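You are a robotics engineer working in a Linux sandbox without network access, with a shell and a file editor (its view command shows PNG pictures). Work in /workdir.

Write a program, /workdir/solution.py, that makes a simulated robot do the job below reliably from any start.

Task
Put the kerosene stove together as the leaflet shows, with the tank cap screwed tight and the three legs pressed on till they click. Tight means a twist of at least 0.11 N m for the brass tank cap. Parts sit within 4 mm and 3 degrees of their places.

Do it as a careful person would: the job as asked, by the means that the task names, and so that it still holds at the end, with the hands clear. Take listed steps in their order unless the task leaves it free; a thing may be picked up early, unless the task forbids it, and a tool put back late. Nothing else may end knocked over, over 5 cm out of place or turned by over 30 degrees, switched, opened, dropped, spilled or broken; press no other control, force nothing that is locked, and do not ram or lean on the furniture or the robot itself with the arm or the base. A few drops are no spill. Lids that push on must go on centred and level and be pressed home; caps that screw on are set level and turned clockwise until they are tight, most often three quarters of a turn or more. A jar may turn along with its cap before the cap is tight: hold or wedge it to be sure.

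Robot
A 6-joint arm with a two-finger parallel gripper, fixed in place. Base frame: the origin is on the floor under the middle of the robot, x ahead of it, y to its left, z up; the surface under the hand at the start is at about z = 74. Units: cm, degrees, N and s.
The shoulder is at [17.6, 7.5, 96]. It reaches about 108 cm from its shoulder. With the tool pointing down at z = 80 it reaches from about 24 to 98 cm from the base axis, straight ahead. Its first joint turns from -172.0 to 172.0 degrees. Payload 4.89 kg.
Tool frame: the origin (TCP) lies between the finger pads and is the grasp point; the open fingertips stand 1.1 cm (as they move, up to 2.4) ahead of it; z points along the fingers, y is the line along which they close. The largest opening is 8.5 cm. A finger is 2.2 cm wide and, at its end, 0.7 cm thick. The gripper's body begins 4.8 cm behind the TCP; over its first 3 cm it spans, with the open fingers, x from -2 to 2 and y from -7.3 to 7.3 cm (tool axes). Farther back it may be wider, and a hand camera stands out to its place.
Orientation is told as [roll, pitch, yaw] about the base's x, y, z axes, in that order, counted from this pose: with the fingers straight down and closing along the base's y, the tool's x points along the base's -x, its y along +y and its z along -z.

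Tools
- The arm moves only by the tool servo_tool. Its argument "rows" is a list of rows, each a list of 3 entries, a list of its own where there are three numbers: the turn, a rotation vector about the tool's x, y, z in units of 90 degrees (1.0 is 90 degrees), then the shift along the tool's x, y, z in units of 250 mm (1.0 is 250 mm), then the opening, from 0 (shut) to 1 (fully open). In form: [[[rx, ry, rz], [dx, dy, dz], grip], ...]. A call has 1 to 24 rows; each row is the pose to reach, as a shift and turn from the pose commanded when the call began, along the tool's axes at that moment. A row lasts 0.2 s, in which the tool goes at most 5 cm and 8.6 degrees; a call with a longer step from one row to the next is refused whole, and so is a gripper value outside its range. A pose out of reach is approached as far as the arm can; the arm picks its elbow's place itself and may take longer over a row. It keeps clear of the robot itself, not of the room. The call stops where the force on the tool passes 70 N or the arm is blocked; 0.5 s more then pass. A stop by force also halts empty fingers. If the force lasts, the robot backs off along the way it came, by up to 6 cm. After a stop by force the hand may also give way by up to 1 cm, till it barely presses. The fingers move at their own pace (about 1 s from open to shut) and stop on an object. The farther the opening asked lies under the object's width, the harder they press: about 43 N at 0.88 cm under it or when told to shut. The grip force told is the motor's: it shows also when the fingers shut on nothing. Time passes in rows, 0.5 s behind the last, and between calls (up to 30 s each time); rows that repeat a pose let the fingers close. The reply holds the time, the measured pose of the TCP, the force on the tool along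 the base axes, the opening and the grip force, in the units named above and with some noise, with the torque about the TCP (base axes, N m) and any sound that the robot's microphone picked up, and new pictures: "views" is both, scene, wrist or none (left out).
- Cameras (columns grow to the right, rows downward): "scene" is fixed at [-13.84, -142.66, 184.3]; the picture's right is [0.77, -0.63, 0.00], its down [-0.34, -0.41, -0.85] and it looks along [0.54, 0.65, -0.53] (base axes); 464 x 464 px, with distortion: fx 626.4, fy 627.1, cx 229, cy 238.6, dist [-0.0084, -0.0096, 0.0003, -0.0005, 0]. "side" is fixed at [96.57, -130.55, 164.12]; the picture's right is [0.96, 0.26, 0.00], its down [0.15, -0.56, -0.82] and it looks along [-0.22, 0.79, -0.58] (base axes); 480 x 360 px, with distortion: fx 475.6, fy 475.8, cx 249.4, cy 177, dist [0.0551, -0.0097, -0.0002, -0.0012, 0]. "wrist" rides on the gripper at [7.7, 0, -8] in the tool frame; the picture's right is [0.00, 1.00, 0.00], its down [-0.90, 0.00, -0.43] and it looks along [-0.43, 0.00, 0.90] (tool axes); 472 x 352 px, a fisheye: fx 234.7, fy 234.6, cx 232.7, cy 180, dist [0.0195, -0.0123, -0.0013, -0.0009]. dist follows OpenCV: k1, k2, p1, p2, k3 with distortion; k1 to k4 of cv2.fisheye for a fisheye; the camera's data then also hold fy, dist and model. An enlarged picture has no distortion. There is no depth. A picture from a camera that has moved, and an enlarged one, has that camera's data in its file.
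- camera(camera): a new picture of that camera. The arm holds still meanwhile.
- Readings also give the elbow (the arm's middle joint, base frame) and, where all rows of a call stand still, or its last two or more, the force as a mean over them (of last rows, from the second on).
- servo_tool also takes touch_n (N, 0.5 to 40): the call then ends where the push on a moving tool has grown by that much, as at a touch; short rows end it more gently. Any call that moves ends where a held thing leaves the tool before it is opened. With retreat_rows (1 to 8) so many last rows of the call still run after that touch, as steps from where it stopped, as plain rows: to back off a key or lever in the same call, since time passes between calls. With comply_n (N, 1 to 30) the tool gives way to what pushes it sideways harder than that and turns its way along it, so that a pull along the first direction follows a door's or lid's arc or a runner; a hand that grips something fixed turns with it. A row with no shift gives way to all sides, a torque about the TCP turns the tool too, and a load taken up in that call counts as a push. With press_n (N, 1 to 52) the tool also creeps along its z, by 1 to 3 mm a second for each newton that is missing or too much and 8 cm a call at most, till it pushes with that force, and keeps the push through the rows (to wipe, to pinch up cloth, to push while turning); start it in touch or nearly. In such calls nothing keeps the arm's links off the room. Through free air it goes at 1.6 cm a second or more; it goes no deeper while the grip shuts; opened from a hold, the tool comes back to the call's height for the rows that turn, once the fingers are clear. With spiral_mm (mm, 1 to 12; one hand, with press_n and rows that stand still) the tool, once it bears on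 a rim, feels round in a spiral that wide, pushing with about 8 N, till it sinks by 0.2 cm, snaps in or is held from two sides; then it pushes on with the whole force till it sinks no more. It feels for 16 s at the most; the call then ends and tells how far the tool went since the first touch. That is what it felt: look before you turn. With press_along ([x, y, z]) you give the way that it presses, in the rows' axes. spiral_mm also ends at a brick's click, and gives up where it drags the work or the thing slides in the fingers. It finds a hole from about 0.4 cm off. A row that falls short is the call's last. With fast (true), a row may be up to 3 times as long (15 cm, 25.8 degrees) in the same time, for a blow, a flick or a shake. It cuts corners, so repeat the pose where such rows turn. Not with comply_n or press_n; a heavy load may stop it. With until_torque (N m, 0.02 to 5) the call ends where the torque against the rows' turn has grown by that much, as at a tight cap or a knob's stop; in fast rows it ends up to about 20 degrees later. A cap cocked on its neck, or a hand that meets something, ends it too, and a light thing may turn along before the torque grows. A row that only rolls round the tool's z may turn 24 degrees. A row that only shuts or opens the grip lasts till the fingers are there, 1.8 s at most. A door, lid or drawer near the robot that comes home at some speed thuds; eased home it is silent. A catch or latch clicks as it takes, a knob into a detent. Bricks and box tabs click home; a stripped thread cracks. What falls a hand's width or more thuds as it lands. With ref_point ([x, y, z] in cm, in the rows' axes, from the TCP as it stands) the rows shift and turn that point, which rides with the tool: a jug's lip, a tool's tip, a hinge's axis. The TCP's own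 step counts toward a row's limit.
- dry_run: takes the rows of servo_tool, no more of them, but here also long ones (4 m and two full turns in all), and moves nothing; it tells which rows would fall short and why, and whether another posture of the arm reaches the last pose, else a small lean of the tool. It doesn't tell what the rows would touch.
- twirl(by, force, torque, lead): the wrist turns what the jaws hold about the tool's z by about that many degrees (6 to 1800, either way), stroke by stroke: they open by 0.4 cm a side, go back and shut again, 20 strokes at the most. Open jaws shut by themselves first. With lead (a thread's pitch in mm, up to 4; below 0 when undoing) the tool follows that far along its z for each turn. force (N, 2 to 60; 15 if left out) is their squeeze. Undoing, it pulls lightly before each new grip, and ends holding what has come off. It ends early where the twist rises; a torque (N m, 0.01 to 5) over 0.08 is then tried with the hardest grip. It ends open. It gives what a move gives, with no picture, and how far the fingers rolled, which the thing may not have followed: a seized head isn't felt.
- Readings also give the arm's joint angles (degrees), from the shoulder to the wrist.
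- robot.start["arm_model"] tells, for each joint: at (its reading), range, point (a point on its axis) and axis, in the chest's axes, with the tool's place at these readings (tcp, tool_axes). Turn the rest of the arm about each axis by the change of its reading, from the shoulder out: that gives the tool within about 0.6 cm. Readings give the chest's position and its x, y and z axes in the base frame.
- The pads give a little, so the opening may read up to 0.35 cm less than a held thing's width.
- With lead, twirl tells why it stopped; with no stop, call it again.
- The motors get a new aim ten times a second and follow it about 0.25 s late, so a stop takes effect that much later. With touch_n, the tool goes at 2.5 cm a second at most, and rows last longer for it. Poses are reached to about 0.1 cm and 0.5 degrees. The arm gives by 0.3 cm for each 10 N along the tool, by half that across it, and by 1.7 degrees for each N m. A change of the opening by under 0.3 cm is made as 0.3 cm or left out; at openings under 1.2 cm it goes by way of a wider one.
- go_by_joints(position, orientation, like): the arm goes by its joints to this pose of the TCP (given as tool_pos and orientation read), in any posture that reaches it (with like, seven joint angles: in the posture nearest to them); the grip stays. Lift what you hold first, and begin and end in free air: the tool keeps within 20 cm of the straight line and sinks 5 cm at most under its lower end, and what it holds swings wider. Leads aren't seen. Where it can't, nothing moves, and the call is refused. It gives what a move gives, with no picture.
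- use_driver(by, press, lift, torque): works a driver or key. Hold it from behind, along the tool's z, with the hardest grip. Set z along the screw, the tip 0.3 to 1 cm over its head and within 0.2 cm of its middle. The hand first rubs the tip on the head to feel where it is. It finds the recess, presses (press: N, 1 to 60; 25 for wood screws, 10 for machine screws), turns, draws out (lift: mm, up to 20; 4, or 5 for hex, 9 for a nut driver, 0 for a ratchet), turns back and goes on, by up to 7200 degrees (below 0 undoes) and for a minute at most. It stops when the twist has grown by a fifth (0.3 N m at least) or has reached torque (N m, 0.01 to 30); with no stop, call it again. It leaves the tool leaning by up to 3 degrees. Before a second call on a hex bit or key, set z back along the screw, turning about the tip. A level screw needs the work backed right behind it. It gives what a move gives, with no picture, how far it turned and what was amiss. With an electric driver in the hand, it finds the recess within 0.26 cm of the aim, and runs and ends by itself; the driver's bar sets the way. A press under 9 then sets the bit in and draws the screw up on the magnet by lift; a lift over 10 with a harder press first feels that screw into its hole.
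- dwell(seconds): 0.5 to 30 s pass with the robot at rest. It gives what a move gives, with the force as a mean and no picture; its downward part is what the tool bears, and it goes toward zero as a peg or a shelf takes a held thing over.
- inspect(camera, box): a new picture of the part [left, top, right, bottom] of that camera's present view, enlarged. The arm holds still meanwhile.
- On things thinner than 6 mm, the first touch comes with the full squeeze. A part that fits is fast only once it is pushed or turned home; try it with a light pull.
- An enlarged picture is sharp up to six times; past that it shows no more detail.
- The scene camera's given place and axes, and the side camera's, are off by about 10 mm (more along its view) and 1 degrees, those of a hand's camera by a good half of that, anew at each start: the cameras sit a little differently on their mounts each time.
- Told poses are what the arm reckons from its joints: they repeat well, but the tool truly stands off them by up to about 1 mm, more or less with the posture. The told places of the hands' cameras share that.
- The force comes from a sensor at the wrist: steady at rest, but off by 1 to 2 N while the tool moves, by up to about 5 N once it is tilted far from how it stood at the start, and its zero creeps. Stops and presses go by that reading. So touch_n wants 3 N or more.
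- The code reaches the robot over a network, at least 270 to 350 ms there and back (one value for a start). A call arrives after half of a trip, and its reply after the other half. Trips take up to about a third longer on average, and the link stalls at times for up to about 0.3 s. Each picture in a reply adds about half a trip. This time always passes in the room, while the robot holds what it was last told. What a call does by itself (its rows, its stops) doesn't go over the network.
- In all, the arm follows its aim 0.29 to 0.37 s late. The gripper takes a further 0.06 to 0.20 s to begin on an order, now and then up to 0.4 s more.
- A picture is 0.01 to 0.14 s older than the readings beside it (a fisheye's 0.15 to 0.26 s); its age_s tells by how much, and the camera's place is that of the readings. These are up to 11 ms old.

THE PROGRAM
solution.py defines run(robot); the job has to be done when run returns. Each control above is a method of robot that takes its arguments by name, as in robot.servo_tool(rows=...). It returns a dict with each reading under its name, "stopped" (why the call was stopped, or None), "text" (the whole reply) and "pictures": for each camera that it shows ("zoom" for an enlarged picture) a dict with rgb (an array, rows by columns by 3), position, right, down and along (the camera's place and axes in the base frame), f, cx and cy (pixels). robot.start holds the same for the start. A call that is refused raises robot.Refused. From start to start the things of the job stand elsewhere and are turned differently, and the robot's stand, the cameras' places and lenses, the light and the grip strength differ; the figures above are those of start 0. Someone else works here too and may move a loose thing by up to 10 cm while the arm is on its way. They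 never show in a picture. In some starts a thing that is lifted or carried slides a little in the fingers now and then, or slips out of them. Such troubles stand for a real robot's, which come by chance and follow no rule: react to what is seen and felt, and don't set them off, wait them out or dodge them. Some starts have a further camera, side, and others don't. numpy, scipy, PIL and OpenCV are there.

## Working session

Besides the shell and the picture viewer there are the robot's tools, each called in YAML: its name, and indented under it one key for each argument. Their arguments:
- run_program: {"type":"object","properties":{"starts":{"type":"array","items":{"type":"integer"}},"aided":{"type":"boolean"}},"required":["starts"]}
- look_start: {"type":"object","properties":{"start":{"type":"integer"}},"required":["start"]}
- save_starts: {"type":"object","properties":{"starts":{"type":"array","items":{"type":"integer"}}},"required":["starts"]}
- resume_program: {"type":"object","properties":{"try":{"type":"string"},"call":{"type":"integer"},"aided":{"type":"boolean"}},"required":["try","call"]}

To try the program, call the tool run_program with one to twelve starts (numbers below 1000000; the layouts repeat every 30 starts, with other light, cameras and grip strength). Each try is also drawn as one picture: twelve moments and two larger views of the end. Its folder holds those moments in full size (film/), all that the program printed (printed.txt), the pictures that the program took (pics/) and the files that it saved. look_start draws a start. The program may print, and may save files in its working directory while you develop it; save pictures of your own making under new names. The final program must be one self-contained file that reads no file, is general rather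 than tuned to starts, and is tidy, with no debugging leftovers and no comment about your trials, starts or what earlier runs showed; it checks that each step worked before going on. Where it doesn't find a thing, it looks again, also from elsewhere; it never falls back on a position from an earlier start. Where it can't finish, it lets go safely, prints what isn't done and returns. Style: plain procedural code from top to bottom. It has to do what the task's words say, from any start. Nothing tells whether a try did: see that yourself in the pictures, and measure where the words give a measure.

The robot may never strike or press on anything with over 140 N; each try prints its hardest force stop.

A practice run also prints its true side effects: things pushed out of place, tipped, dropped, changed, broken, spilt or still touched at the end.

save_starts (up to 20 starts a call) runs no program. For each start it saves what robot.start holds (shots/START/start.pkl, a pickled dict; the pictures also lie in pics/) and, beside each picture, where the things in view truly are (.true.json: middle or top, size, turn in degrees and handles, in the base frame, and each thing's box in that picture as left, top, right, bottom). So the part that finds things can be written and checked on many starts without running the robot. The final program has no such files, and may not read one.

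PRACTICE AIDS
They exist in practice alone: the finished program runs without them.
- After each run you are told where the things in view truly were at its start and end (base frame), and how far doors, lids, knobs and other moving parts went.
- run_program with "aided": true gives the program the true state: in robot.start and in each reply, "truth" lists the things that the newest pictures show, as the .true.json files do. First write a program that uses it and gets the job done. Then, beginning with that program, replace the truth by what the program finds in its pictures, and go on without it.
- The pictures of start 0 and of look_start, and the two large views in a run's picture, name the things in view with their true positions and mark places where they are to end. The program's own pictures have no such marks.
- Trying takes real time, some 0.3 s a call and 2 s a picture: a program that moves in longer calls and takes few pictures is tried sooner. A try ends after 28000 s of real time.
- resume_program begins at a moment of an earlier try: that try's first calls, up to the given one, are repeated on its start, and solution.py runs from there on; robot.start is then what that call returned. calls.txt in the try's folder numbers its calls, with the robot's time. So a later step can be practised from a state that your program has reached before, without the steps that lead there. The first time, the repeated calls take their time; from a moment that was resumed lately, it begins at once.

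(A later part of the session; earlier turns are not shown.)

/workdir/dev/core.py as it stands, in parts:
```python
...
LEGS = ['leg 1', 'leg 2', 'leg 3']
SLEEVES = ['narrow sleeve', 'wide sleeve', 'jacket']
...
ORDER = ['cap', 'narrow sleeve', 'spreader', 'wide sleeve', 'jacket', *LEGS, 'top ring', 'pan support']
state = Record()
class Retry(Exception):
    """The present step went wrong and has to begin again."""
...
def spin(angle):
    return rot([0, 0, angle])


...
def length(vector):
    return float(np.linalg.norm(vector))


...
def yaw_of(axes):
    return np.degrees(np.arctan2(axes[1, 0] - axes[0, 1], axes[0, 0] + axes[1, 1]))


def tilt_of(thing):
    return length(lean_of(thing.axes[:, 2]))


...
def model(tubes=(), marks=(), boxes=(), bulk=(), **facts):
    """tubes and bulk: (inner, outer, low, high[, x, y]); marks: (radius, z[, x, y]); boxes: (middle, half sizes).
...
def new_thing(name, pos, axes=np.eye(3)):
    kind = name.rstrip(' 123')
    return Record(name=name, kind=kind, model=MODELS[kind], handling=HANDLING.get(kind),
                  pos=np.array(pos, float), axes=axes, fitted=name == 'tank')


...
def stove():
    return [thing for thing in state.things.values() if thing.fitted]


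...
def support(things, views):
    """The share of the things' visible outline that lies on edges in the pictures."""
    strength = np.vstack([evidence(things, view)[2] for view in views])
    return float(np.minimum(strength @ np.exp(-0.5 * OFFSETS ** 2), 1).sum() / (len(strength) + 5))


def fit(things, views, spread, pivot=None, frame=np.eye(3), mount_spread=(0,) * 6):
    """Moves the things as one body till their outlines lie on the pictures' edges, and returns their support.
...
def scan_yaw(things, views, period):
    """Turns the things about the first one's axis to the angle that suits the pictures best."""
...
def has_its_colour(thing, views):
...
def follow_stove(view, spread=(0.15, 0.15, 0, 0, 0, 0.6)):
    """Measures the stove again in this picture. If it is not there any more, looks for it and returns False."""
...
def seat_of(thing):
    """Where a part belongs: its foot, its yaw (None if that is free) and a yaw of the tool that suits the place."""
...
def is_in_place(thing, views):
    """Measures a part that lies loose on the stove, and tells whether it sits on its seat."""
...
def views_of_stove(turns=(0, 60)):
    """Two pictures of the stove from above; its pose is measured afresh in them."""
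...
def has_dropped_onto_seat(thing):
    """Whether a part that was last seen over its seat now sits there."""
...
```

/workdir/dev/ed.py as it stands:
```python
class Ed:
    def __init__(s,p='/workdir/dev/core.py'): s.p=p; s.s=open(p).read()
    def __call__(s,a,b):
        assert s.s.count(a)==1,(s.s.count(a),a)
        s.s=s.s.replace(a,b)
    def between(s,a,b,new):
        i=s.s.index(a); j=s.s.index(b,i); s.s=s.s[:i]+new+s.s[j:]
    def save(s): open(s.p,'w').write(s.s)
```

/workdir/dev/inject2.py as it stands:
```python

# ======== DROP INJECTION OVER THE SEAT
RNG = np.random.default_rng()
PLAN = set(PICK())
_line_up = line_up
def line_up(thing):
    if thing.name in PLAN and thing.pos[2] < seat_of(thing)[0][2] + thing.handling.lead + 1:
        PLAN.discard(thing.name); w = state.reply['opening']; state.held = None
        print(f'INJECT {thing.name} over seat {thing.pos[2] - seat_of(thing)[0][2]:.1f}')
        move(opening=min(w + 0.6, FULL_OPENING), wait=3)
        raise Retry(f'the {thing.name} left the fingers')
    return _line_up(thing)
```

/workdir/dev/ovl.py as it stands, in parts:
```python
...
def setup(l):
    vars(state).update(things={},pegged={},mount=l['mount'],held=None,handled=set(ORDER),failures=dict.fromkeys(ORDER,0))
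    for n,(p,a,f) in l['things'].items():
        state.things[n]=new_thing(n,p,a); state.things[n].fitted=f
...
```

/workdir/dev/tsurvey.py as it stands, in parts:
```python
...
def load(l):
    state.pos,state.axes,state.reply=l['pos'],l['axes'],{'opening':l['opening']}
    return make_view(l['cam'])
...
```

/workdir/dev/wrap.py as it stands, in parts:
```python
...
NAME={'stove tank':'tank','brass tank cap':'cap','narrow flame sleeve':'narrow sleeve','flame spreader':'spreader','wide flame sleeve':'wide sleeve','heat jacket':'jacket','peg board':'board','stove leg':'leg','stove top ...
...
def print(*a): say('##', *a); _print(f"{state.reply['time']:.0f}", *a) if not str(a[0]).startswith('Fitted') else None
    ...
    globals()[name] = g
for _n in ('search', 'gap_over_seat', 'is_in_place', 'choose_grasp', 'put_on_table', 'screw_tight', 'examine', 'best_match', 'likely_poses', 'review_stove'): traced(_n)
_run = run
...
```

```bash
cd /workdir/dev && python3 - <<'E'
from ed import Ed
e=Ed()
e('''    return max(seated, loose) > 0.3 and max(aside, abs(thing.pos[2] - seat[2])) < 0.38 and max(tilt_of(thing), turned) < 2.9
''','''    above = abs(thing.pos[2] - seat[2])
    return max(seated, loose) > 0.3 and max(aside, above) < 0.38 and max(tilt_of(thing), turned) < 2.9
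''')
e.save()
E
cat > tseat.py <<'E'
exec(open('/workdir/dev/ovl.py').read())
import glob,collections
R=collections.defaultdict(list)
def test(name,views):
    thing=state.things[name]; old=thing.fitted; thing.fitted=False
    trial=new_thing(name,seat_of(thing)[0],spin(yaw_of(thing.axes)))
    if trial.model.period: scan_yaw([trial],views,trial.model.period)
    a=is_in_place(trial,views); s=support([trial],views); c=has_its_colour(trial,views)
    thing.fitted=old
    return int(a),round(s,2),int(c)
for r in sorted(glob.glob('/workdir/runs/04[1345]_start*')):
    L=pickle.load(open(r+'/log.pkl','rb'))
    for i,l in enumerate(L[:-1]):
        if 'views_of_stove' in l['tag'] and 'views_of_stove' in L[i+1]['tag'] and 'views_of_stove' not in L[i-1]['tag']:
            setup(L[i+1]); views=[load(l),load(L[i+1])]
            fit(stove(),views,[0.15,0.15,0,0,0,0.6])
            todo=[n for n in ORDER if not state.things[n].fitted]; done=[n for n in ORDER if state.things[n].fitted]
            if todo:
                n=todo[0]; near=length((state.things[n].pos-seat_of(state.things[n])[0])[:2])<1
                R[(state.things[n].kind,'on seat' if near else 'absent')].append(test(n,views))
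            for n in done[-1:]+[n for n in done[:-1] if n in LEGS and 'top ring' not in done]:
                R[(state.things[n].kind,'fitted')].append(test(n,views))
for k in sorted(R):
    a=np.array(R[k]); ok=(a[:,0]>0)&(a[:,1]>0.45)&(a[:,2]>0)
    print(k,len(a),'accepted',ok.sum(),'in place',int(a[:,0].sum()),'colour',int(a[:,2].sum()),'support',np.percentile(a[:,1],[0,10,50,90,100]))
E
time python3 tseat.py
```

```text
('cap', 'absent') 1 accepted 0 in place 0 colour 0 support [0.12 0.12 0.12 0.12 0.12]
('cap', 'fitted') 4 accepted 2 in place 3 colour 3 support [0.43 0.47 0.57 0.62 0.64]
('cap', 'on seat') 5 accepted 5 in place 5 colour 5 support [0.48 0.5  0.58 0.61 0.63]
('jacket', 'fitted') 3 accepted 3 in place 3 colour 3 support [0.77 0.78 0.8  0.81 0.81]
('jacket', 'on seat') 1 accepted 1 in place 1 colour 1 support [0.82 0.82 0.82 0.82 0.82]
('leg', 'absent') 15 accepted 0 in place 0 colour 15 support [0.03 0.03 0.04 0.09 0.16]
('leg', 'fitted') 94 accepted 78 in place 94 colour 94 support [0.33 0.4  0.57 0.7  0.74]
('leg', 'on seat') 1 accepted 0 in place 0 colour 1 support [0.09 0.09 0.09 0.09 0.09]
('narrow sleeve', 'absent') 1 accepted 0 in place 0 colour 1 support [0.71 0.71 0.71 0.71 0.71]
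('narrow sleeve', 'fitted') 9 accepted 6 in place 6 colour 6 support [0.   0.16 0.51 0.64 0.68]
('narrow sleeve', 'on seat') 3 accepted 3 in place 3 colour 3 support [0.83 0.83 0.84 0.84 0.84]
('pan support', 'absent') 1 accepted 0 in place 0 colour 0 support [0.08 0.08 0.08 0.08 0.08]
('pan support', 'fitted') 17 accepted 17 in place 17 colour 17 support [0.58 0.59 0.63 0.65 0.66]
('spreader', 'absent') 8 accepted 2 in place 8 colour 8 support [0.31 0.32 0.37 0.67 0.69]
('spreader', 'fitted') 11 accepted 10 in place 10 colour 11 support [0.71 0.71 0.72 0.73 0.87]
('spreader', 'on seat') 1 accepted 1 in place 1 colour 1 support [0.7 0.7 0.7 0.7 0.7]
('top ring', 'absent') 19 accepted 0 in place 0 colour 10 support [0.01 0.05 0.1  0.14 0.19]
('top ring', 'fitted') 1 accepted 1 in place 1 colour 1 support [0.67 0.67 0.67 0.67 0.67]
('top ring', 'on seat') 5 accepted 5 in place 5 colour 5 support [0.73 0.73 0.75 0.77 0.77]
('wide sleeve', 'absent') 7 accepted 7 in place 7 colour 7 support [0.81 0.89 0.94 0.94 0.94]
('wide sleeve', 'fitted') 1 accepted 0 in place 1 colour 0 support [0.92 0.92 0.92 0.92 0.92]
('wide sleeve', 'on seat') 4 accepted 3 in place 4 colour 3 support [0.84 0.87 0.94 0.94 0.94]
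real	1m44.545s
user	2m34.891s
sys	0m0.631s
```

```bash
cd /workdir/dev && cat > tseat.py <<'E'
exec(open('/workdir/dev/ovl.py').read())
import glob,collections
R=collections.defaultdict(list)
def test(name,views):
    thing=state.things[name]; old=thing.fitted; thing.fitted=False
    trial=new_thing(name,seat_of(thing)[0],spin(yaw_of(thing.axes)))
    if trial.model.period: scan_yaw([trial],views,trial.model.period)
    a=is_in_place(trial,views); s=support([trial],views); c=has_its_colour(trial,views)
    thing.fitted=old
    return int(a),round(s,2),int(c)
for r in sorted(glob.glob('/workdir/runs/04[345]_start*')):
    L=pickle.load(open(r+'/log.pkl','rb'))
    for i,l in enumerate(L[:-1]):
        pair='views_of_stove' in l['tag'] and 'views_of_stove' in L[i+1]['tag'] and 'views_of_stove' not in L[i-1]['tag']
        single=l['tag'].endswith('fit_part look') or l['tag'].endswith('screw_tight look')
        if pair or single:
            setup(L[i+1]); views=[load(l),load(L[i+1])] if pair else [load(l)]
            fit(stove(),views,[0.15,0.15,0,0,0,0.6])
            todo=[n for n in ORDER if not state.things[n].fitted]
            if todo and todo[0] in SLEEVES+['spreader']:
                n=todo[0]; tr=[u for u in l['truth'] or [] if NAME.get(u['name'])==n]
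                there=bool(tr) and length(np.array(tr[0]['centre'][:2])-state.things['tank'].pos[:2])<1
                res=test(n,views); R[(n,there,pair)].append(res)
                if pair: print(r[-11:],i,n,there,res,tr and tr[0]['centre'])
for k in sorted(R):
    a=np.array(R[k]); ok=(a[:,0]>0)&(a[:,1]>0.45)&(a[:,2]>0)
    print(k,len(a),'accepted',ok.sum(),'in place',int(a[:,0].sum()),'colour',int(a[:,2].sum()),'support',np.percentile(a[:,1],[0,10,50,90,100]))
E
time python3 tseat.py
```

```text
044_start10 46 spreader False (1, 0.31, 1) [59.6, 4.0, 82.4]
044_start10 65 wide sleeve False (1, 0.81, 1) [56.8, -46.6, 78.1]
044_start13 46 spreader False (1, 0.37, 1) [56.3, -11.0, 75.1]
044_start18 45 spreader False (1, 0.41, 1) [48.3, -7.9, 75.1]
044_start18 62 wide sleeve False (1, 0.94, 1) [-104.8, 58.3, 5.0]
044_start18 75 wide sleeve False (1, 0.94, 1) [-104.8, 58.3, 5.0]
044_start18 83 wide sleeve False (1, 0.94, 1) [-104.8, 58.3, 5.0]
044_start18 95 wide sleeve False (1, 0.94, 1) [-104.8, 58.3, 5.0]
044_start18 103 wide sleeve False (1, 0.94, 1) [-104.8, 58.3, 5.0]
044_start18 111 wide sleeve False (1, 0.94, 1) [-104.8, 58.3, 5.0]
044_start18 119 wide sleeve False (1, 0.94, 1) [-104.8, 58.3, 5.0]
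044_start18 127 wide sleeve False (1, 0.94, 1) [-104.8, 58.3, 5.0]
044_start18 136 wide sleeve False (1, 0.94, 1) [-104.8, 58.3, 5.0]
044_start21 46 spreader False (1, 0.34, 1) [55.6, -2.3, 75.1]
044_start21 55 spreader False (1, 0.33, 1) [55.5, -2.3, 75.1]
044_start24 56 spreader False (1, 0.37, 1) [43.8, -35.4, 75.1]
/044_start7 43 narrow sleeve False (0, 0.71, 1) [48.4, 37.5, 77.3]
045_start11 42 narrow sleeve True (1, 0.84, 1) [69.9, -10.1, 86.7]
045_start11 60 spreader True (1, 0.7, 1) [69.8, -10.1, 90.5]
045_start11 78 wide sleeve True (1, 0.84, 0) [70.0, -10.0, 87.5]
045_start11 97 jacket True (1, 0.82, 1) [69.9, -10.0, 88.3]
045_start12 41 narrow sleeve True (1, 0.83, 1) [65.3, 5.1, 86.7]
045_start12 59 spreader True (1, 0.69, 1) [65.3, 5.0, 90.5]
/045_start8 51 narrow sleeve True (1, 0.84, 1) [70.0, -5.1, 86.7]
/045_start8 95 spreader True (1, 0.66, 1) [70.0, -4.9, 90.5]
('jacket', True, True) 1 accepted 1 in place 1 colour 1 support [0.82 0.82 0.82 0.82 0.82]
('narrow sleeve', False, True) 1 accepted 0 in place 0 colour 1 support [0.71 0.71 0.71 0.71 0.71]
('narrow sleeve', True, True) 3 accepted 3 in place 3 colour 3 support [0.83 0.83 0.84 0.84 0.84]
('spreader', False, True) 6 accepted 0 in place 6 colour 6 support [0.31 0.32 0.35 0.39 0.41]
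('spreader', True, True) 3 accepted 3 in place 3 colour 3 support [0.66 0.67 0.69 0.7  0.7 ]
('wide sleeve', False, True) 10 accepted 10 in place 10 colour 10 support [0.81 0.93 0.94 0.94 0.94]
('wide sleeve', True, True) 1 accepted 0 in place 1 colour 0 support [0.84 0.84 0.84 0.84 0.84]
real	0m31.819s
user	0m53.089s
sys	0m0.751s
```

```bash
cd /workdir/dev && python3 - <<'E'
s=open('tseat.py').read()
s=s.replace("pair='views_of_stove' in l['tag'] and 'views_of_stove' in L[i+1]['tag'] and 'views_of_stove' not in L[i-1]['tag']","pair='examine' in l['tag'] and 'examine' in L[i+1]['tag'] and 'examine' not in L[i-1]['tag'] and length((l['pos']-l['things']['tank'][0])[:2])<8")
s=s.replace("single=l['tag'].endswith('fit_part look') or l['tag'].endswith('screw_tight look')","single=l['tag'] in ('assemble fit_part',)")
s=s.replace("04[345]_start","04[1345]_start")
open('tseat2.py','w').write(s)
E
time python3 tseat2.py
```

```text
044_start18 60 wide sleeve False (0, 0.56, 1) [-104.8, 58.3, 5.0]
044_start18 81 wide sleeve False (0, 0.5, 1) [-104.8, 58.3, 5.0]
044_start18 89 wide sleeve False (0, 0.51, 1) [-104.8, 58.3, 5.0]
044_start18 101 wide sleeve False (0, 0.56, 1) [-104.8, 58.3, 5.0]
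044_start18 109 wide sleeve False (0, 0.55, 1) [-104.8, 58.3, 5.0]
044_start18 117 wide sleeve False (0, 0.54, 1) [-104.8, 58.3, 5.0]
044_start18 125 wide sleeve False (0, 0.53, 1) [-104.8, 58.3, 5.0]
044_start18 134 wide sleeve False (0, 0.46, 1) [-104.8, 58.3, 5.0]
045_start11 40 narrow sleeve True (1, 0.67, 1) [69.9, -10.1, 86.7]
045_start11 58 spreader True (1, 0.83, 1) [69.8, -10.1, 90.5]
045_start11 76 wide sleeve True (1, 0.73, 1) [70.0, -10.0, 87.5]
045_start11 95 jacket True (1, 0.74, 1) [69.9, -10.0, 88.3]
045_start12 39 narrow sleeve True (1, 0.63, 1) [65.3, 5.1, 86.7]
/045_start8 49 narrow sleeve True (1, 0.65, 1) [70.0, -5.1, 86.7]
('jacket', False, False) 18 accepted 0 in place 0 colour 0 support [0.21 0.21 0.25 0.3  0.35]
('jacket', True, True) 1 accepted 1 in place 1 colour 1 support [0.74 0.74 0.74 0.74 0.74]
('narrow sleeve', True, True) 3 accepted 3 in place 3 colour 3 support [0.63 0.63 0.65 0.67 0.67]
('spreader', False, False) 21 accepted 0 in place 0 colour 0 support [0.12 0.12 0.13 0.2  0.23]
('spreader', True, True) 1 accepted 1 in place 1 colour 1 support [0.83 0.83 0.83 0.83 0.83]
('wide sleeve', False, False) 19 accepted 0 in place 0 colour 8 support [0.15 0.17 0.21 0.33 0.35]
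('wide sleeve', False, True) 8 accepted 0 in place 0 colour 8 support [0.46 0.49 0.54 0.56 0.56]
('wide sleeve', True, True) 1 accepted 1 in place 1 colour 1 support [0.73 0.73 0.73 0.73 0.73]
real	0m36.621s
user	1m4.564s
sys	0m0.707s
```

```bash
cd /workdir/runs && grep -c "is_in_place.*False" 04[1-4]*/trace.txt 03[5-9]*/trace.txt | grep -v ":0" ; grep -l "Fitted the pan" 04[1-4]*/trace.txt 03[5-9]*/trace.txt | wc -l; grep -h -B3 -A8 "is_in_place.*False" 04[1-4]*/trace.txt | cut -c1-190 | head -60
```

```text
044_start10/trace.txt:1
42
 428.3   fit views_of_stove tank+1 v[65, 66] s=0.76 pos=[70.05  5.08 74.  ] d=[ 0.06 -0.01  0.  ] tilt=0.0 yaw=0.2 err [-0.05  0.08  0.  ] true tilt 0 
 428.3   fit is_in_place spreader+0 v[65, 66] s=0.72 pos=[70.05  4.95 89.12] d=[-0.   -0.05 -0.28] tilt=3.2 yaw=-32.6 err [-0.05  0.11 -0.28] true tilt 0 
 428.3   fit is_in_place spreader+0 v[65, 66] s=0.58 pos=[70.04  4.99 89.4 ] d=[-0.01 -0.    0.  ] tilt=0.0 yaw=-32.6 err [-0.06  0.09 -0.  ] true tilt 0 
 428.3 is_in_place ['spreader', ''] -> False
 434.2   fit follow_stove tank+3 v[67] s=0.68 pos=[70.04  5.09 74.  ] d=[-0.01  0.01  0.  ] tilt=0.0 yaw=0.2 err [-0.06  0.09  0.  ] true tilt 0 
 442.7   fit follow_stove tank+3 v[68] s=0.68 pos=[70.04  5.09 74.  ] d=[-0. -0.  0.] tilt=0.0 yaw=0.2 err [-0.06  0.09  0.  ] true tilt 0 
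 442.7   fit views_of_stove tank+1 v[67, 68] s=0.76 pos=[70.02  5.09 74.  ] d=[-0.02  0.01  0.  ] tilt=0.0 yaw=0.2 err [-0.08  0.09  0.  ] true tilt 0 
 442.7   fit is_in_place spreader+0 v[67, 68] s=0.74 pos=[70.06  4.94 89.06] d=[ 0.02 -0.01 -0.34] tilt=3.6 yaw=-32.5 err [-0.06  0.11 -0.35] true tilt 0 
 442.7   fit is_in_place spreader+0 v[67, 68] s=0.62 pos=[70.06  4.97 89.4 ] d=[0.02 0.02 0.  ] tilt=0.0 yaw=-32.6 err [-0.04  0.07 -0.  ] true tilt 0 
 442.7 is_in_place ['spreader', ''] -> True
 442.7 review_stove [] -> None
 442.7 choose_grasp ['wide sleeve'] -> (array([-1.28,  4.77,  9.28]), array([-60.44,   0.  ,   0.  ,  -0.  ]), 2.4, 0)
```

```bash
cd /workdir/dev && python3 - <<'E'
from ed import Ed
e=Ed()
e('''def views_of_stove(turns=(0, 60)):
    """Two pictures of the stove from above; its pose is measured afresh in them."""''','''def views_of_stove(turns, pitch):
    """Pictures of the stove from above; its pose is measured afresh in them."""''')
e('''top - 2], turn, 26, 15)''','''top - 2], turn, 26, pitch)''')
e('''        views = views_of_stove(turns)
''','''        views = views_of_stove(turns, 15)
''')
e('''    views = views_of_stove()
    trial''','''    # Only from off the stove's axis can a sleeve's rim be told from the rim of the burner's tray.
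    views = views_of_stove((0, 80), 0)
    trial''')
e('''support([trial], views) > 0.45''','''support([trial], views) > 0.4''')
e('''        if not (follow_stove(view) and is_in_place(thing, [view])) and not is_in_place(thing, views_of_stove()):
            raise Retry(f'the {name} does not sit in its place')''','''        if not (follow_stove(view) and is_in_place(thing, [view])):
            raise Retry(f'the {name} is not seen to sit in its place')''')
e('''def has_dropped_onto_seat(thing):
    """Whether a part that was last seen over its seat now sits there."""''','''def lies_on_its_seat(thing):
    """Whether a part that was last seen over its seat, and may have dropped, now sits there."""''')
e('if not has_dropped_onto_seat(','if not lies_on_its_seat(')
e.save()
E
sed -i "s/'review_stove'): traced/'review_stove', 'lies_on_its_seat', 'stove_has_stayed'): traced/" wrap.py
(cat core.py wrap.py; echo "PICK = lambda: ['cap','narrow sleeve','spreader','wide sleeve','jacket',RNG.choice(LEGS),'top ring','pan support']"; cat inject2.py) > ../solution.py; python3 -c "import ast;ast.parse(open('/workdir/solution.py').read())"; python3 -m pyflakes core.py 2>&1 | head
```

```text
python3.13: No module named pyflakes
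```

run_program:
  starts: [6,8,11,12]
  aided: true

```text
start 6: the program ran to its end; ended at 767 s after 336 calls; force stops 0; side effects: none; picture: runs/046_start6/film.png
truly, at the start (base frame, cm): stove tank middle [65.0, -5.0, 79.1], turned -90.0 degrees; narrow flame sleeve middle [45.3, -38.5, 77.3], turned -148.0 degrees; wide flame sleeve middle [49.6, -55.3, 78.1], turned 26.0 degrees; heat jacket middle [74.1, -56.3, 78.9], turned 65.0 degrees; flame spreader middle [52.8, -24.0, 75.1], turned -73.0 degrees; stove top ring middle [70.0, 26.6, 74.8], turned -79.0 degrees; pan support middle [74.0, -28.5, 75.6], turned -45.0 degrees; brass tank cap middle [67.1, 47.2, 74.7], turned 102.0 degrees; stove leg middle [47.5, 25.7, 82.6], turned -93.0 degrees; stove leg middle [47.2, 19.9, 82.6], turned -93.0 degrees; stove leg middle [46.9, 14.1, 82.6], turned -93.0 degrees
truly, at the end (base frame, cm): stove tank middle [65.0, -4.9, 79.1], turned -91.0 degrees; narrow flame sleeve middle [65.0, -4.9, 86.7], turned -86.0 degrees; wide flame sleeve middle [65.0, -5.0, 87.5], turned 87.0 degrees; heat jacket middle [65.0, -4.9, 88.3], turned 114.0 degrees; flame spreader middle [65.0, -4.8, 90.5], turned -28.0 degrees; stove top ring middle [64.9, -5.0, 93.1], turned -91.0 degrees; pan support middle [65.0, -4.8, 94.1], turned -1.0 degrees; brass tank cap middle [54.7, -6.7, 81.2], turned 79.0 degrees; stove leg middle [59.5, -14.3, 86.2], turned -48.0 degrees; stove leg middle [59.7, 4.5, 86.2], turned -108.0 degrees; stove leg middle [75.8, -5.0, 86.2], turned -119.0 degrees; stove leaflet middle [94.9, -5.0, 87.3], turned -90.0 degrees
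109 INJECT cap over seat 3.5
111 Again: the cap left the fingers.
239 INJECT narrow sleeve over seat 2.5
242 Again: the narrow sleeve left the fingers.
276 INJECT spreader over seat 3.1
278 Again: the spreader left the fingers.
322 INJECT wide sleeve over seat 2.6
325 Again: the wide sleeve left the fingers.
369 INJECT jacket over seat 2.5
371 Again: the jacket left the fingers.
464 INJECT leg 2 over seat 4.4
466 Again: the leg 2 left the fingers.
524 Again: the leg 2 does not sit square in the fingers.
699 INJECT top ring over seat 2.5
701 Again: the top ring left the fingers.
745 INJECT pan support over seat 2.5
747 Again: the pan support left the fingers.
764 The stove is put together.
cpu 63 pics 112 leaflet gap 2.3 730 pan support

start 8: the program ran to its end; ended at 851 s after 368 calls; force stops 0; side effects: none; picture: runs/046_start8/film.png
truly, at the start (base frame, cm): stove tank middle [70.0, -5.0, 79.1], turned -90.0 degrees; narrow flame sleeve middle [59.2, -26.5, 77.3], turned -87.0 degrees; wide flame sleeve middle [66.4, -50.6, 78.1], turned 68.0 degrees; heat jacket middle [88.4, -52.9, 78.9], turned 144.0 degrees; flame spreader middle [41.4, -21.3, 75.1], turned 81.0 degrees; stove top ring middle [76.1, 25.2, 74.8], turned -87.0 degrees; pan support middle [79.0, -28.5, 75.6], turned -45.0 degrees; brass tank cap middle [37.7, 14.2, 74.7], turned 97.0 degrees; stove leg middle [59.5, 28.3, 82.6], turned -90.0 degrees; stove leg middle [59.5, 22.5, 82.6], turned -90.0 degrees; stove leg middle [59.5, 16.7, 82.6], turned -90.0 degrees
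truly, at the end (base frame, cm): stove tank middle [69.1, -3.9, 79.1], turned -94.0 degrees; narrow flame sleeve middle [69.2, -3.9, 86.7], turned -50.0 degrees; wide flame sleeve middle [69.2, -3.8, 87.5], turned 92.0 degrees; heat jacket middle [69.2, -3.8, 88.3], turned -113.0 degrees; flame spreader middle [69.3, -3.9, 90.5], turned 110.0 degrees; stove top ring middle [69.2, -3.8, 93.0], turned -94.0 degrees; pan support middle [69.2, -3.8, 94.1], turned -4.0 degrees; brass tank cap middle [58.7, -4.9, 81.2], turned 80.0 degrees; stove leg middle [63.0, -12.8, 86.2], turned -77.0 degrees; stove leg middle [64.4, 5.9, 86.2], turned 130.0 degrees; stove leg middle [79.9, -4.7, 86.2], turned -120.0 degrees; stove leaflet middle [101.0, -5.0, 87.3], turned -90.0 degrees; peg board middle [59.5, 22.5, 75.4], turned -90.0 degrees
101 INJECT cap over seat 3.5
103 Again: the cap left the fingers.
230 INJECT narrow sleeve over seat 2.5
232 Again: the narrow sleeve left the fingers.
268 INJECT spreader over seat 3.1
270 Again: the spreader left the fingers.
312 INJECT wide sleeve over seat 2.5
315 Again: the wide sleeve left the fingers.
357 INJECT jacket over seat 2.5
359 Again: the jacket left the fingers.
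522 INJECT leg 3 over seat 4.5
524 Again: the leg 3 left the fingers.
589 Again: the leg 3 does not sit square in the fingers.
672 Again: the leg 3 does not sit square in the fingers.
783 INJECT top ring over seat 2.5
785 Again: the top ring left the fingers.
829 INJECT pan support over seat 2.6
831 Again: the pan support left the fingers.
848 The stove is put together.
cpu 71 pics 129 leaflet gap 3.6 815 pan support

start 11: the program ran to its end; ended at 718 s after 334 calls; force stops 0; side effects: none; picture: runs/046_start11/film.png
truly, at the start (base frame, cm): stove tank middle [70.0, -10.0, 79.1], turned -90.0 degrees; narrow flame sleeve middle [49.4, -9.9, 77.3], turned -155.0 degrees; wide flame sleeve middle [53.6, -47.8, 78.1], turned 81.0 degrees; heat jacket middle [74.0, -58.1, 78.9], turned 151.0 degrees; flame spreader middle [49.4, -24.6, 75.1], turned 50.0 degrees; stove top ring middle [73.6, 31.8, 74.8], turned -81.0 degrees; pan support middle [79.0, -33.5, 75.6], turned -45.0 degrees; brass tank cap middle [47.7, 34.5, 74.7], turned 178.0 degrees; stove leg middle [52.0, 17.9, 82.6], turned -119.0 degrees; stove leg middle [49.1, 12.9, 82.6], turned -119.0 degrees; stove leg middle [46.3, 7.8, 82.6], turned -119.0 degrees
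truly, at the end (base frame, cm): stove tank middle [70.0, -10.0, 79.1], turned -90.0 degrees; narrow flame sleeve middle [70.1, -10.0, 86.7], turned -125.0 degrees; wide flame sleeve middle [70.0, -9.9, 87.5], turned 138.0 degrees; heat jacket middle [70.1, -10.0, 88.3], turned -150.0 degrees; flame spreader middle [69.9, -10.0, 90.5], turned 90.0 degrees; stove top ring middle [70.1, -10.1, 93.0], turned -90.0 degrees; pan support middle [70.2, -9.9, 94.1], turned 0.0 degrees; brass tank cap middle [59.7, -11.7, 81.2], turned 155.0 degrees; stove leg middle [64.5, -19.3, 86.2], turned -93.0 degrees; stove leg middle [64.6, -0.6, 86.2], turned 135.0 degrees; stove leg middle [80.8, -10.0, 86.2], turned -115.0 degrees; stove leaflet middle [101.3, -10.7, 87.3], turned -91.0 degrees
99 INJECT cap over seat 3.5
100 Again: the cap left the fingers.
223 INJECT narrow sleeve over seat 2.5
225 Again: the narrow sleeve left the fingers.
256 INJECT spreader over seat 3.1
258 Again: the spreader left the fingers.
296 INJECT wide sleeve over seat 2.4
298 Again: the wide sleeve left the fingers.
340 INJECT jacket over seat 2.5
341 Again: the jacket left the fingers.
478 INJECT leg 3 over seat 4.5
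480 Again: the leg 3 left the fingers.
540 Again: the leg 3 does not sit square in the fingers.
655 INJECT top ring over seat 3.5
657 Again: the top ring left the fingers.
697 INJECT pan support over seat 2.5
699 Again: the pan support left the fingers.
715 The stove is put together.
cpu 64 pics 114 leaflet gap 3.4 686 pan support

start 12: the program ran to its end; ended at 929 s after 396 calls; force stops 0; side effects: none; picture: runs/046_start12/film.png
truly, at the start (base frame, cm): stove tank middle [65.0, 5.0, 79.1], turned -90.0 degrees; narrow flame sleeve middle [54.2, -28.6, 77.3], turned -91.0 degrees; wide flame sleeve middle [43.0, -31.5, 78.1], turned 174.0 degrees; heat jacket middle [71.8, -43.0, 78.9], turned -106.0 degrees; flame spreader middle [38.4, -2.6, 75.1], turned -41.0 degrees; stove top ring middle [75.0, 36.8, 74.8], turned -71.0 degrees; pan support middle [73.8, -19.4, 75.6], turned -37.0 degrees; brass tank cap middle [36.1, 41.0, 74.7], turned -155.0 degrees; stove leg middle [44.3, 33.8, 82.6], turned -58.0 degrees; stove leg middle [47.4, 28.9, 82.6], turned -58.0 degrees; stove leg middle [50.5, 24.0, 82.6], turned -58.0 degrees; peg board middle [47.4, 28.9, 75.4], turned -58.0 degrees
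truly, at the end (base frame, cm): stove tank middle [65.0, 4.8, 79.1], turned -91.0 degrees; narrow flame sleeve middle [65.0, 4.8, 86.7], turned -78.0 degrees; wide flame sleeve middle [65.1, 4.8, 87.5], turned -128.0 degrees; heat jacket middle [65.0, 4.8, 88.3], turned -59.0 degrees; flame spreader middle [65.1, 4.7, 90.5], turned -28.0 degrees; stove top ring middle [65.0, 4.7, 93.1], turned -91.0 degrees; pan support middle [65.0, 4.7, 94.1], turned -2.0 degrees; brass tank cap middle [54.7, 3.1, 81.2], turned 164.0 degrees; stove leg middle [59.5, -4.5, 86.2], turned -27.0 degrees; stove leg middle [59.7, 14.2, 86.2], turned -72.0 degrees; stove leg middle [75.8, 4.7, 86.2], turned 19.0 degrees; stove leaflet middle [95.6, 5.8, 87.3], turned -91.0 degrees; peg board middle [47.4, 28.9, 75.4], turned -57.0 degrees
101 INJECT cap over seat 3.6
104 Again: the cap left the fingers.
232 INJECT narrow sleeve over seat 2.5
234 Again: the narrow sleeve left the fingers.
268 INJECT spreader over seat 3.2
270 Again: the spreader left the fingers.
298 Again: the wide sleeve left the fingers.
349 INJECT wide sleeve over seat 2.5
351 Again: the wide sleeve left the fingers.
506 INJECT jacket over seat 2.4
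508 Again: the jacket left the fingers.
544 INJECT leg 1 over seat 4.6
546 Again: the leg 1 left the fingers.
603 Again: the leg 1 does not sit square in the fingers.
862 INJECT top ring over seat 3.4
864 Again: the top ring left the fingers.
907 INJECT pan support over seat 2.5
909 Again: the pan support left the fingers.
926 The stove is put together.
cpu 90 pics 142 leaflet gap 0.4 601 leg 1
```

```bash
cd /workdir/runs; grep -E "twirl|lies_on_its_seat.*True|stove_has_stayed" 046_start*/trace.txt | cut -c1-150 | head -60; sed -n '/INJECT wide sleeve/,/INJECT jacket/p' 046_start12/trace.txt | cut -c1-200 | head -70
```

```text
046_start11/trace.txt: 106.9 lies_on_its_seat ['cap'] -> True
046_start11/trace.txt: 123.4   twirl 400 400.0 None None
046_start11/trace.txt: 153.8   twirl 400 222.0 the twist at the wrist rose to the torque asked for None
046_start11/trace.txt: 230.8 lies_on_its_seat ['narrow sleeve'] -> True
046_start11/trace.txt: 265.0 lies_on_its_seat ['spreader'] -> True
046_start11/trace.txt: 304.8 lies_on_its_seat ['wide sleeve'] -> True
046_start11/trace.txt: 348.0 lies_on_its_seat ['jacket'] -> True
046_start11/trace.txt: 540.4 stove_has_stayed [''] -> True
046_start11/trace.txt: 663.8 lies_on_its_seat ['top ring'] -> True
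046_start11/trace.txt: 706.4 lies_on_its_seat ['pan support'] -> True
046_start12/trace.txt: 110.4 lies_on_its_seat ['cap'] -> True
046_start12/trace.txt: 127.6   twirl 400 400.0 None None
046_start12/trace.txt: 158.0   twirl 400 200.0 the twist at the wrist rose to the torque asked for None
046_start12/trace.txt: 240.8 lies_on_its_seat ['narrow sleeve'] -> True
046_start12/trace.txt: 276.6 lies_on_its_seat ['spreader'] -> True
046_start12/trace.txt: 448.4 stove_has_stayed [''] -> True
046_start12/trace.txt: 514.7 lies_on_its_seat ['jacket'] -> True
046_start12/trace.txt: 871.1 lies_on_its_seat ['top ring'] -> True
046_start12/trace.txt: 917.1 lies_on_its_seat ['pan support'] -> True
046_start6/trace.txt: 118.8 lies_on_its_seat ['cap'] -> True
046_start6/trace.txt: 135.7   twirl 400 400.0 None None
046_start6/trace.txt: 166.3   twirl 400 192.0 the twist at the wrist rose to the torque asked for None
046_start6/trace.txt: 248.1 lies_on_its_seat ['narrow sleeve'] -> True
046_start6/trace.txt: 284.6 lies_on_its_seat ['spreader'] -> True
046_start6/trace.txt: 331.6 lies_on_its_seat ['wide sleeve'] -> True
046_start6/trace.txt: 377.8 lies_on_its_seat ['jacket'] -> True
046_start6/trace.txt: 707.6 lies_on_its_seat ['top ring'] -> True
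046_start6/trace.txt: 754.6 lies_on_its_seat ['pan support'] -> True
046_start8/trace.txt: 109.8 lies_on_its_seat ['cap'] -> True
046_start8/trace.txt: 127.2   twirl 400 400.0 None None
046_start8/trace.txt: 157.9   twirl 400 215.0 the twist at the wrist rose to the torque asked for None
046_start8/trace.txt: 239.6 lies_on_its_seat ['narrow sleeve'] -> True
046_start8/trace.txt: 276.9 lies_on_its_seat ['spreader'] -> True
046_start8/trace.txt: 322.0 lies_on_its_seat ['wide sleeve'] -> True
046_start8/trace.txt: 366.3 lies_on_its_seat ['jacket'] -> True
046_start8/trace.txt: 589.2 stove_has_stayed [''] -> True
046_start8/trace.txt: 672.1 stove_has_stayed [''] -> True
046_start8/trace.txt: 791.8 lies_on_its_seat ['top ring'] -> True
046_start8/trace.txt: 839.1 lies_on_its_seat ['pan support'] -> True
 349.3 ## INJECT wide sleeve over seat 2.5
 351.1   move line_up p=[65.0, -0.14, 95.13] o=[0.4, 0.1, -0.1] F=[0.3, -0.2, -0.4] w=1.0  None
 351.1 ## Again: the wide sleeve left the fingers.
 354.6   fit follow_stove tank+3 v[46] s=0.76 pos=[65.05  4.92 74.  ] d=[0.02 0.02 0.  ] tilt=0.0 yaw=-1.1 err [0.05 0.02 0.  ] true tilt 0 
 358.5   fit follow_stove tank+3 v[47] s=0.76 pos=[65.01  4.94 74.  ] d=[-0.03  0.02  0.  ] tilt=0.0 yaw=-0.9 err [0.01 0.04 0.  ] true tilt 0 
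 358.5   fit views_of_stove tank+1 v[46, 47] s=0.69 pos=[65.04  4.96 74.  ] d=[0.02 0.02 0.  ] tilt=0.0 yaw=-0.9 err [0.04 0.06 0.  ] true tilt 0 
 358.5   fit is_in_place wide sleeve+0 v[46, 47] s=0.78 pos=[64.94  4.6  83.94] d=[-0.09 -0.35  0.54] tilt=4.8 yaw=164.8 err [0.04 0.06 0.13] true tilt 5 
 358.5   fit is_in_place wide sleeve+0 v[46, 47] s=0.62 pos=[64.98  4.28 83.4 ] d=[-0.05 -0.67  0.  ] tilt=0.0 yaw=164.8 err [ 0.08  0.08 -0.4 ] true tilt 5 
 358.5 is_in_place ['wide sleeve', ''] -> False
 358.5 lies_on_its_seat ['wide sleeve'] -> False
 371.6 likely_poses ['wide sleeve', '', '', ''] -> [(array([64.9 ,  4.51, 88.2 ]), 5)]
 381.0 examine ['wide sleeve'] -> ('wide sleeve', array([65.08,  4.65, 83.89]), 5, 0.0, 'err [0.1  0.08 0.07] true tilt 5')
 381.0 best_match [''] -> None
 400.4 likely_poses ['wide sleeve', '', '', ''] -> [(array([65.06,  4.23, 87.67]), 4)]
 426.2 examine ['wide sleeve'] -> ('wide sleeve', array([65.01,  4.67, 83.89]), 6, 0.75, 'err [0.06 0.08 0.07] true tilt 5')
 426.2 best_match [''] -> ('wide sleeve', array([65.01,  4.67, 83.89]), 6, 0.75, 'err [0.06 0.08 0.07] true tilt 5')
 430.1   fit follow_stove tank+3 v[61] s=0.81 pos=[65.05  4.91 74.  ] d=[ 0.01 -0.04  0.  ] tilt=0.0 yaw=-1.0 err [0.05 0.01 0.  ] true tilt 0 
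 433.8   fit follow_stove tank+3 v[62] s=0.81 pos=[65.02  4.93 74.  ] d=[-0.03  0.02  0.  ] tilt=0.0 yaw=-1.0 err [0.02 0.03 0.  ] true tilt 0 
 433.8   fit views_of_stove tank+1 v[61, 62] s=0.77 pos=[65.03  4.94 74.  ] d=[0.01 0.01 0.  ] tilt=0.0 yaw=-0.9 err [0.03 0.04 0.  ] true tilt 0 
 433.8   fit is_in_place spreader+0 v[61, 62] s=0.85 pos=[65.1   4.81 89.32] d=[ 0.   -0.05 -0.08] tilt=4.0 yaw=16.9 err [ 0.02  0.09 -0.08] true tilt 0 
 433.8   fit is_in_place spreader+0 v[61, 62] s=0.85 pos=[65.11  4.85 89.4 ] d=[ 0.01 -0.02  0.  ] tilt=0.0 yaw=16.9 err [ 0.01  0.05 -0.  ] true tilt 0 
 433.8 is_in_place ['spreader', ''] -> True
 433.8 review_stove [] -> None
 433.8 choose_grasp ['wide sleeve'] -> (array([ 4.57, -1.88,  9.28]), array([-6.98,  5.48, -0.67,  0.  ]), 1.6, 6)
 439.8   fit confirm wide sleeve+0 v[63] s=0.66 pos=[64.99  4.7  83.89] d=[-0.02  0.03  0.  ] tilt=5.5 yaw=107.6 err [0.06 0.11 0.07] true tilt 5 
 443.5   fit confirm wide sleeve+0 v[64] s=0.64 pos=[64.96  4.73 83.89] d=[-0.03  0.03  0.  ] tilt=5.5 yaw=110.6 err [0.05 0.14 0.07] true tilt 5 
 446.1   move set_opening p=[65.35, 8.66, 93.61] o=[5.4, 0.1, -6.9] F=[0.8, -1.6, 0.2] w=0.4  None
 448.4   fit <genexpr> tank+0 v[65] s=0.84 pos=[65.07  4.94 74.  ] d=[0.04 0.   0.  ] tilt=0.0 yaw=-1.0 err [0.07 0.04 0.  ] true tilt 0 
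 448.4   fit <genexpr> spreader+0 v[65] s=0.83 pos=[65.21  4.84 89.4 ] d=[ 0.1  -0.01  0.  ] tilt=0.0 yaw=16.9 err [ 0.11  0.04 -0.  ] true tilt 0 
 448.4 stove_has_stayed [''] -> True
 448.4   fit measure_held wide sleeve+0 v[65] s=0.63 pos=[64.87  4.93 86.85] d=[-0.07  0.21 -0.02] tilt=5.7 yaw=110.2 err [-0.06  0.12  0.13] true tilt 6 
 448.4   fit measure_held wide sleeve+0 v[65] s=0.55 pos=[64.99  4.45 86.53] d=[ 0.06 -0.27 -0.34] tilt=2.7 yaw=110.0 err [-0.02 -0.11 -0.17] true tilt 6 
 451.3   carry [ 65.   9. 104.] [ 65.   9. 104.] [ 65.   9. 104.] [ 65.   9. 104.] [ 65.   9. 104.] [ 65.   9. 104.] [ 65.   9. 104.] [ 65.  10. 103.] [ 65.  10. 103.]
 451.3   fit measure_held wide sleeve+0 v[66] s=0.65 pos=[65.14  4.89 93.93] d=[ 0.15 -0.03 -0.08] tilt=0.5 yaw=117.0 err [0.02 0.11 0.03] true tilt 0 
 451.3   fit measure_held wide sleeve+0 v[66] s=0.66 pos=[65.14  4.89 93.93] d=[ 0.14 -0.03 -0.08] tilt=0.4 yaw=117.1 err [0.01 0.11 0.03] true tilt 0 
 451.3   fit follow_stove tank+3 v[66] s=0.71 pos=[65.06  4.93 74.  ] d=[ 0.03 -0.01  0.  ] tilt=0.0 yaw=-1.1 err [0.06 0.03 0.  ] true tilt 0 
 459.9   fit measure_held wide sleeve+0 v[67] s=0.63 pos=[64.93  4.98 85.91] d=[-0.1   0.    0.02] tilt=0.2 yaw=117.4 err [0.02 0.07 0.01] true tilt 0 
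 459.9   fit measure_held wide sleeve+0 v[67] s=0.63 pos=[64.91  4.99 85.92] d=[-0.12  0.01  0.02] tilt=0.1 yaw=117.3 err [0.01 0.08 0.02] true tilt 0 
 459.9   fit follow_stove tank+3 v[67] s=0.76 pos=[65.1   4.91 74.  ] d=[ 0.04 -0.02  0.  ] tilt=0.0 yaw=-1.2 err [0.1  0.01 0.  ] true tilt 0 
 465.4   move lower_till_touch p=[65.08, 9.73, 92.83] o=[-0.2, 0.1, 0.2] F=[0.4, -1.0, 0.6] w=0.4  stopped in row 13: the force on the tool changed by as much 
 465.4   fit measure_held wide sleeve+0 v[68] s=0.70 pos=[65.08  4.94 83.43] d=[-0.05  0.01 -0.01] tilt=0.4 yaw=117.4 err [-0.09  0.15  0.03] true tilt 0 
 465.4   fit measure_held wide sleeve+0 v[68] s=0.70 pos=[65.08  4.94 83.43] d=[-0.06  0.01 -0.01] tilt=0.4 yaw=117.3 err [-0.09  0.15  0.03] true tilt 0 
 465.4 gap_over_seat ['wide sleeve'] -> 0.03074942818442139
 469.0   move set_opening p=[65.07, 9.73, 92.94] o=[-0.1, 0.1, 0.2] F=[0.4, -1.0, -0.3] w=1.59  None
 470.7   fit follow_stove tank+3 v[69] s=0.74 pos=[65.09  4.92 74.  ] d=[-0.01  0.01  0.  ] tilt=0.0 yaw=-1.0 err [0.09 0.02 0.  ] true tilt 0 
 470.7   fit is_in_place wide sleeve+0 v[69] s=0.71 pos=[65.08  4.94 83.48] d=[-0.   -0.    0.08] tilt=0.5 yaw=117.4 err [0.01 0.05 0.08] true tilt 0 
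 470.7   fit is_in_place wide sleeve+0 v[69] s=0.68 pos=[65.16  4.94 83.4 ] d=[ 0.08 -0.    0.  ] tilt=0.0 yaw=117.4 err [0.06 0.04 0.  ] true tilt 0 
 470.7 is_in_place ['wide sleeve', ''] -> True
 470.7 ## Fitted the wide sleeve.
 470.7 lies_on_its_seat ['jacket'] -> False
 474.9   fit search jacket+0 v[70] s=0.62 pos=[ 71.82 -43.01  74.  ] d=[-0.04 -0.    0.  ] tilt=0.0 yaw=0.0 err [ 0.02 -0.01  0.  ] true tilt 0 
 474.9 search ['jacket', '', '', ''] -> jacket
 474.9 choose_grasp ['jacket'] -> (array([ 4.34,  4.34, 10.78]), array([-44.99,   0.  ,  -0.  ,   0.  ]), 2.4, 0)
 481.6   fit confirm jacket+0 v[71] s=0.66 pos=[ 71.82 -43.01  74.  ] d=[ 0. -0.  0.] tilt=0.0 yaw=0.0 err [ 0.02 -0.01  0.  ] true tilt 0 
 485.4   fit confirm jacket+0 v[72] s=0.64 pos=[ 71.84 -43.01  74.  ] d=[0.02 0.01 0.  ] tilt=0.0 yaw=0.1 err [ 0.04 -0.01  0.  ] true tilt 0 
 487.9   move set_opening p=[76.24, -38.68, 84.77] o=[0.2, -0.1, -44.9] F=[0.4, -1.3, -0.1] w=0.32  None
 490.2   fit measure_held jacket+0 v[73] s=0.81 pos=[ 71.92 -42.97  77.01] d=[ 0.12  0.01 -0.01] tilt=0.3 yaw=0.3 err [0.04 0.03 0.01] true tilt 0 
 490.2   fit measure_held jacket+0 v[73] s=0.81 pos=[ 71.92 -42.97  77.01] d=[ 0.12  0.01 -0.01] tilt=0.3 yaw=0.3 err [0.04 0.03 0.01] true tilt 0 
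 499.5   carry [ 76. -39.  88.] [ 69. -34.  87.] [ 62. -29.  87.] [ 55. -24.  87.] [ 49. -19.  87.] [ 53. -12.  87.] [ 57.  -4. 101.] [ 61.   3. 105.] [ 65.  11. 105.]
 499.5   fit measure_held jacket+0 v[74] s=0.73 pos=[65.17  4.99 94.07] d=[ 0.09  0.07 -0.  ] tilt=0.2 yaw=45.3 err [-0.02  0.07 -0.03] true tilt 0 
 499.5   fit measure_held jacket+0 v[74] s=0.73 pos=[65.17  4.99 94.07] d=[ 0.09  0.07 -0.  ] tilt=0.3 yaw=45.3 err [-0.02  0.07 -0.03] true tilt 0 
 499.5   fit follow_stove tank+4 v[74] s=0.74 pos=[65.12  4.92 74.  ] d=[0.04 0.01 0.  ] tilt=0.0 yaw=-1.1 err [0.12 0.02 0.  ] true tilt 0 
 505.6 ## INJECT jacket over seat 2.4
```

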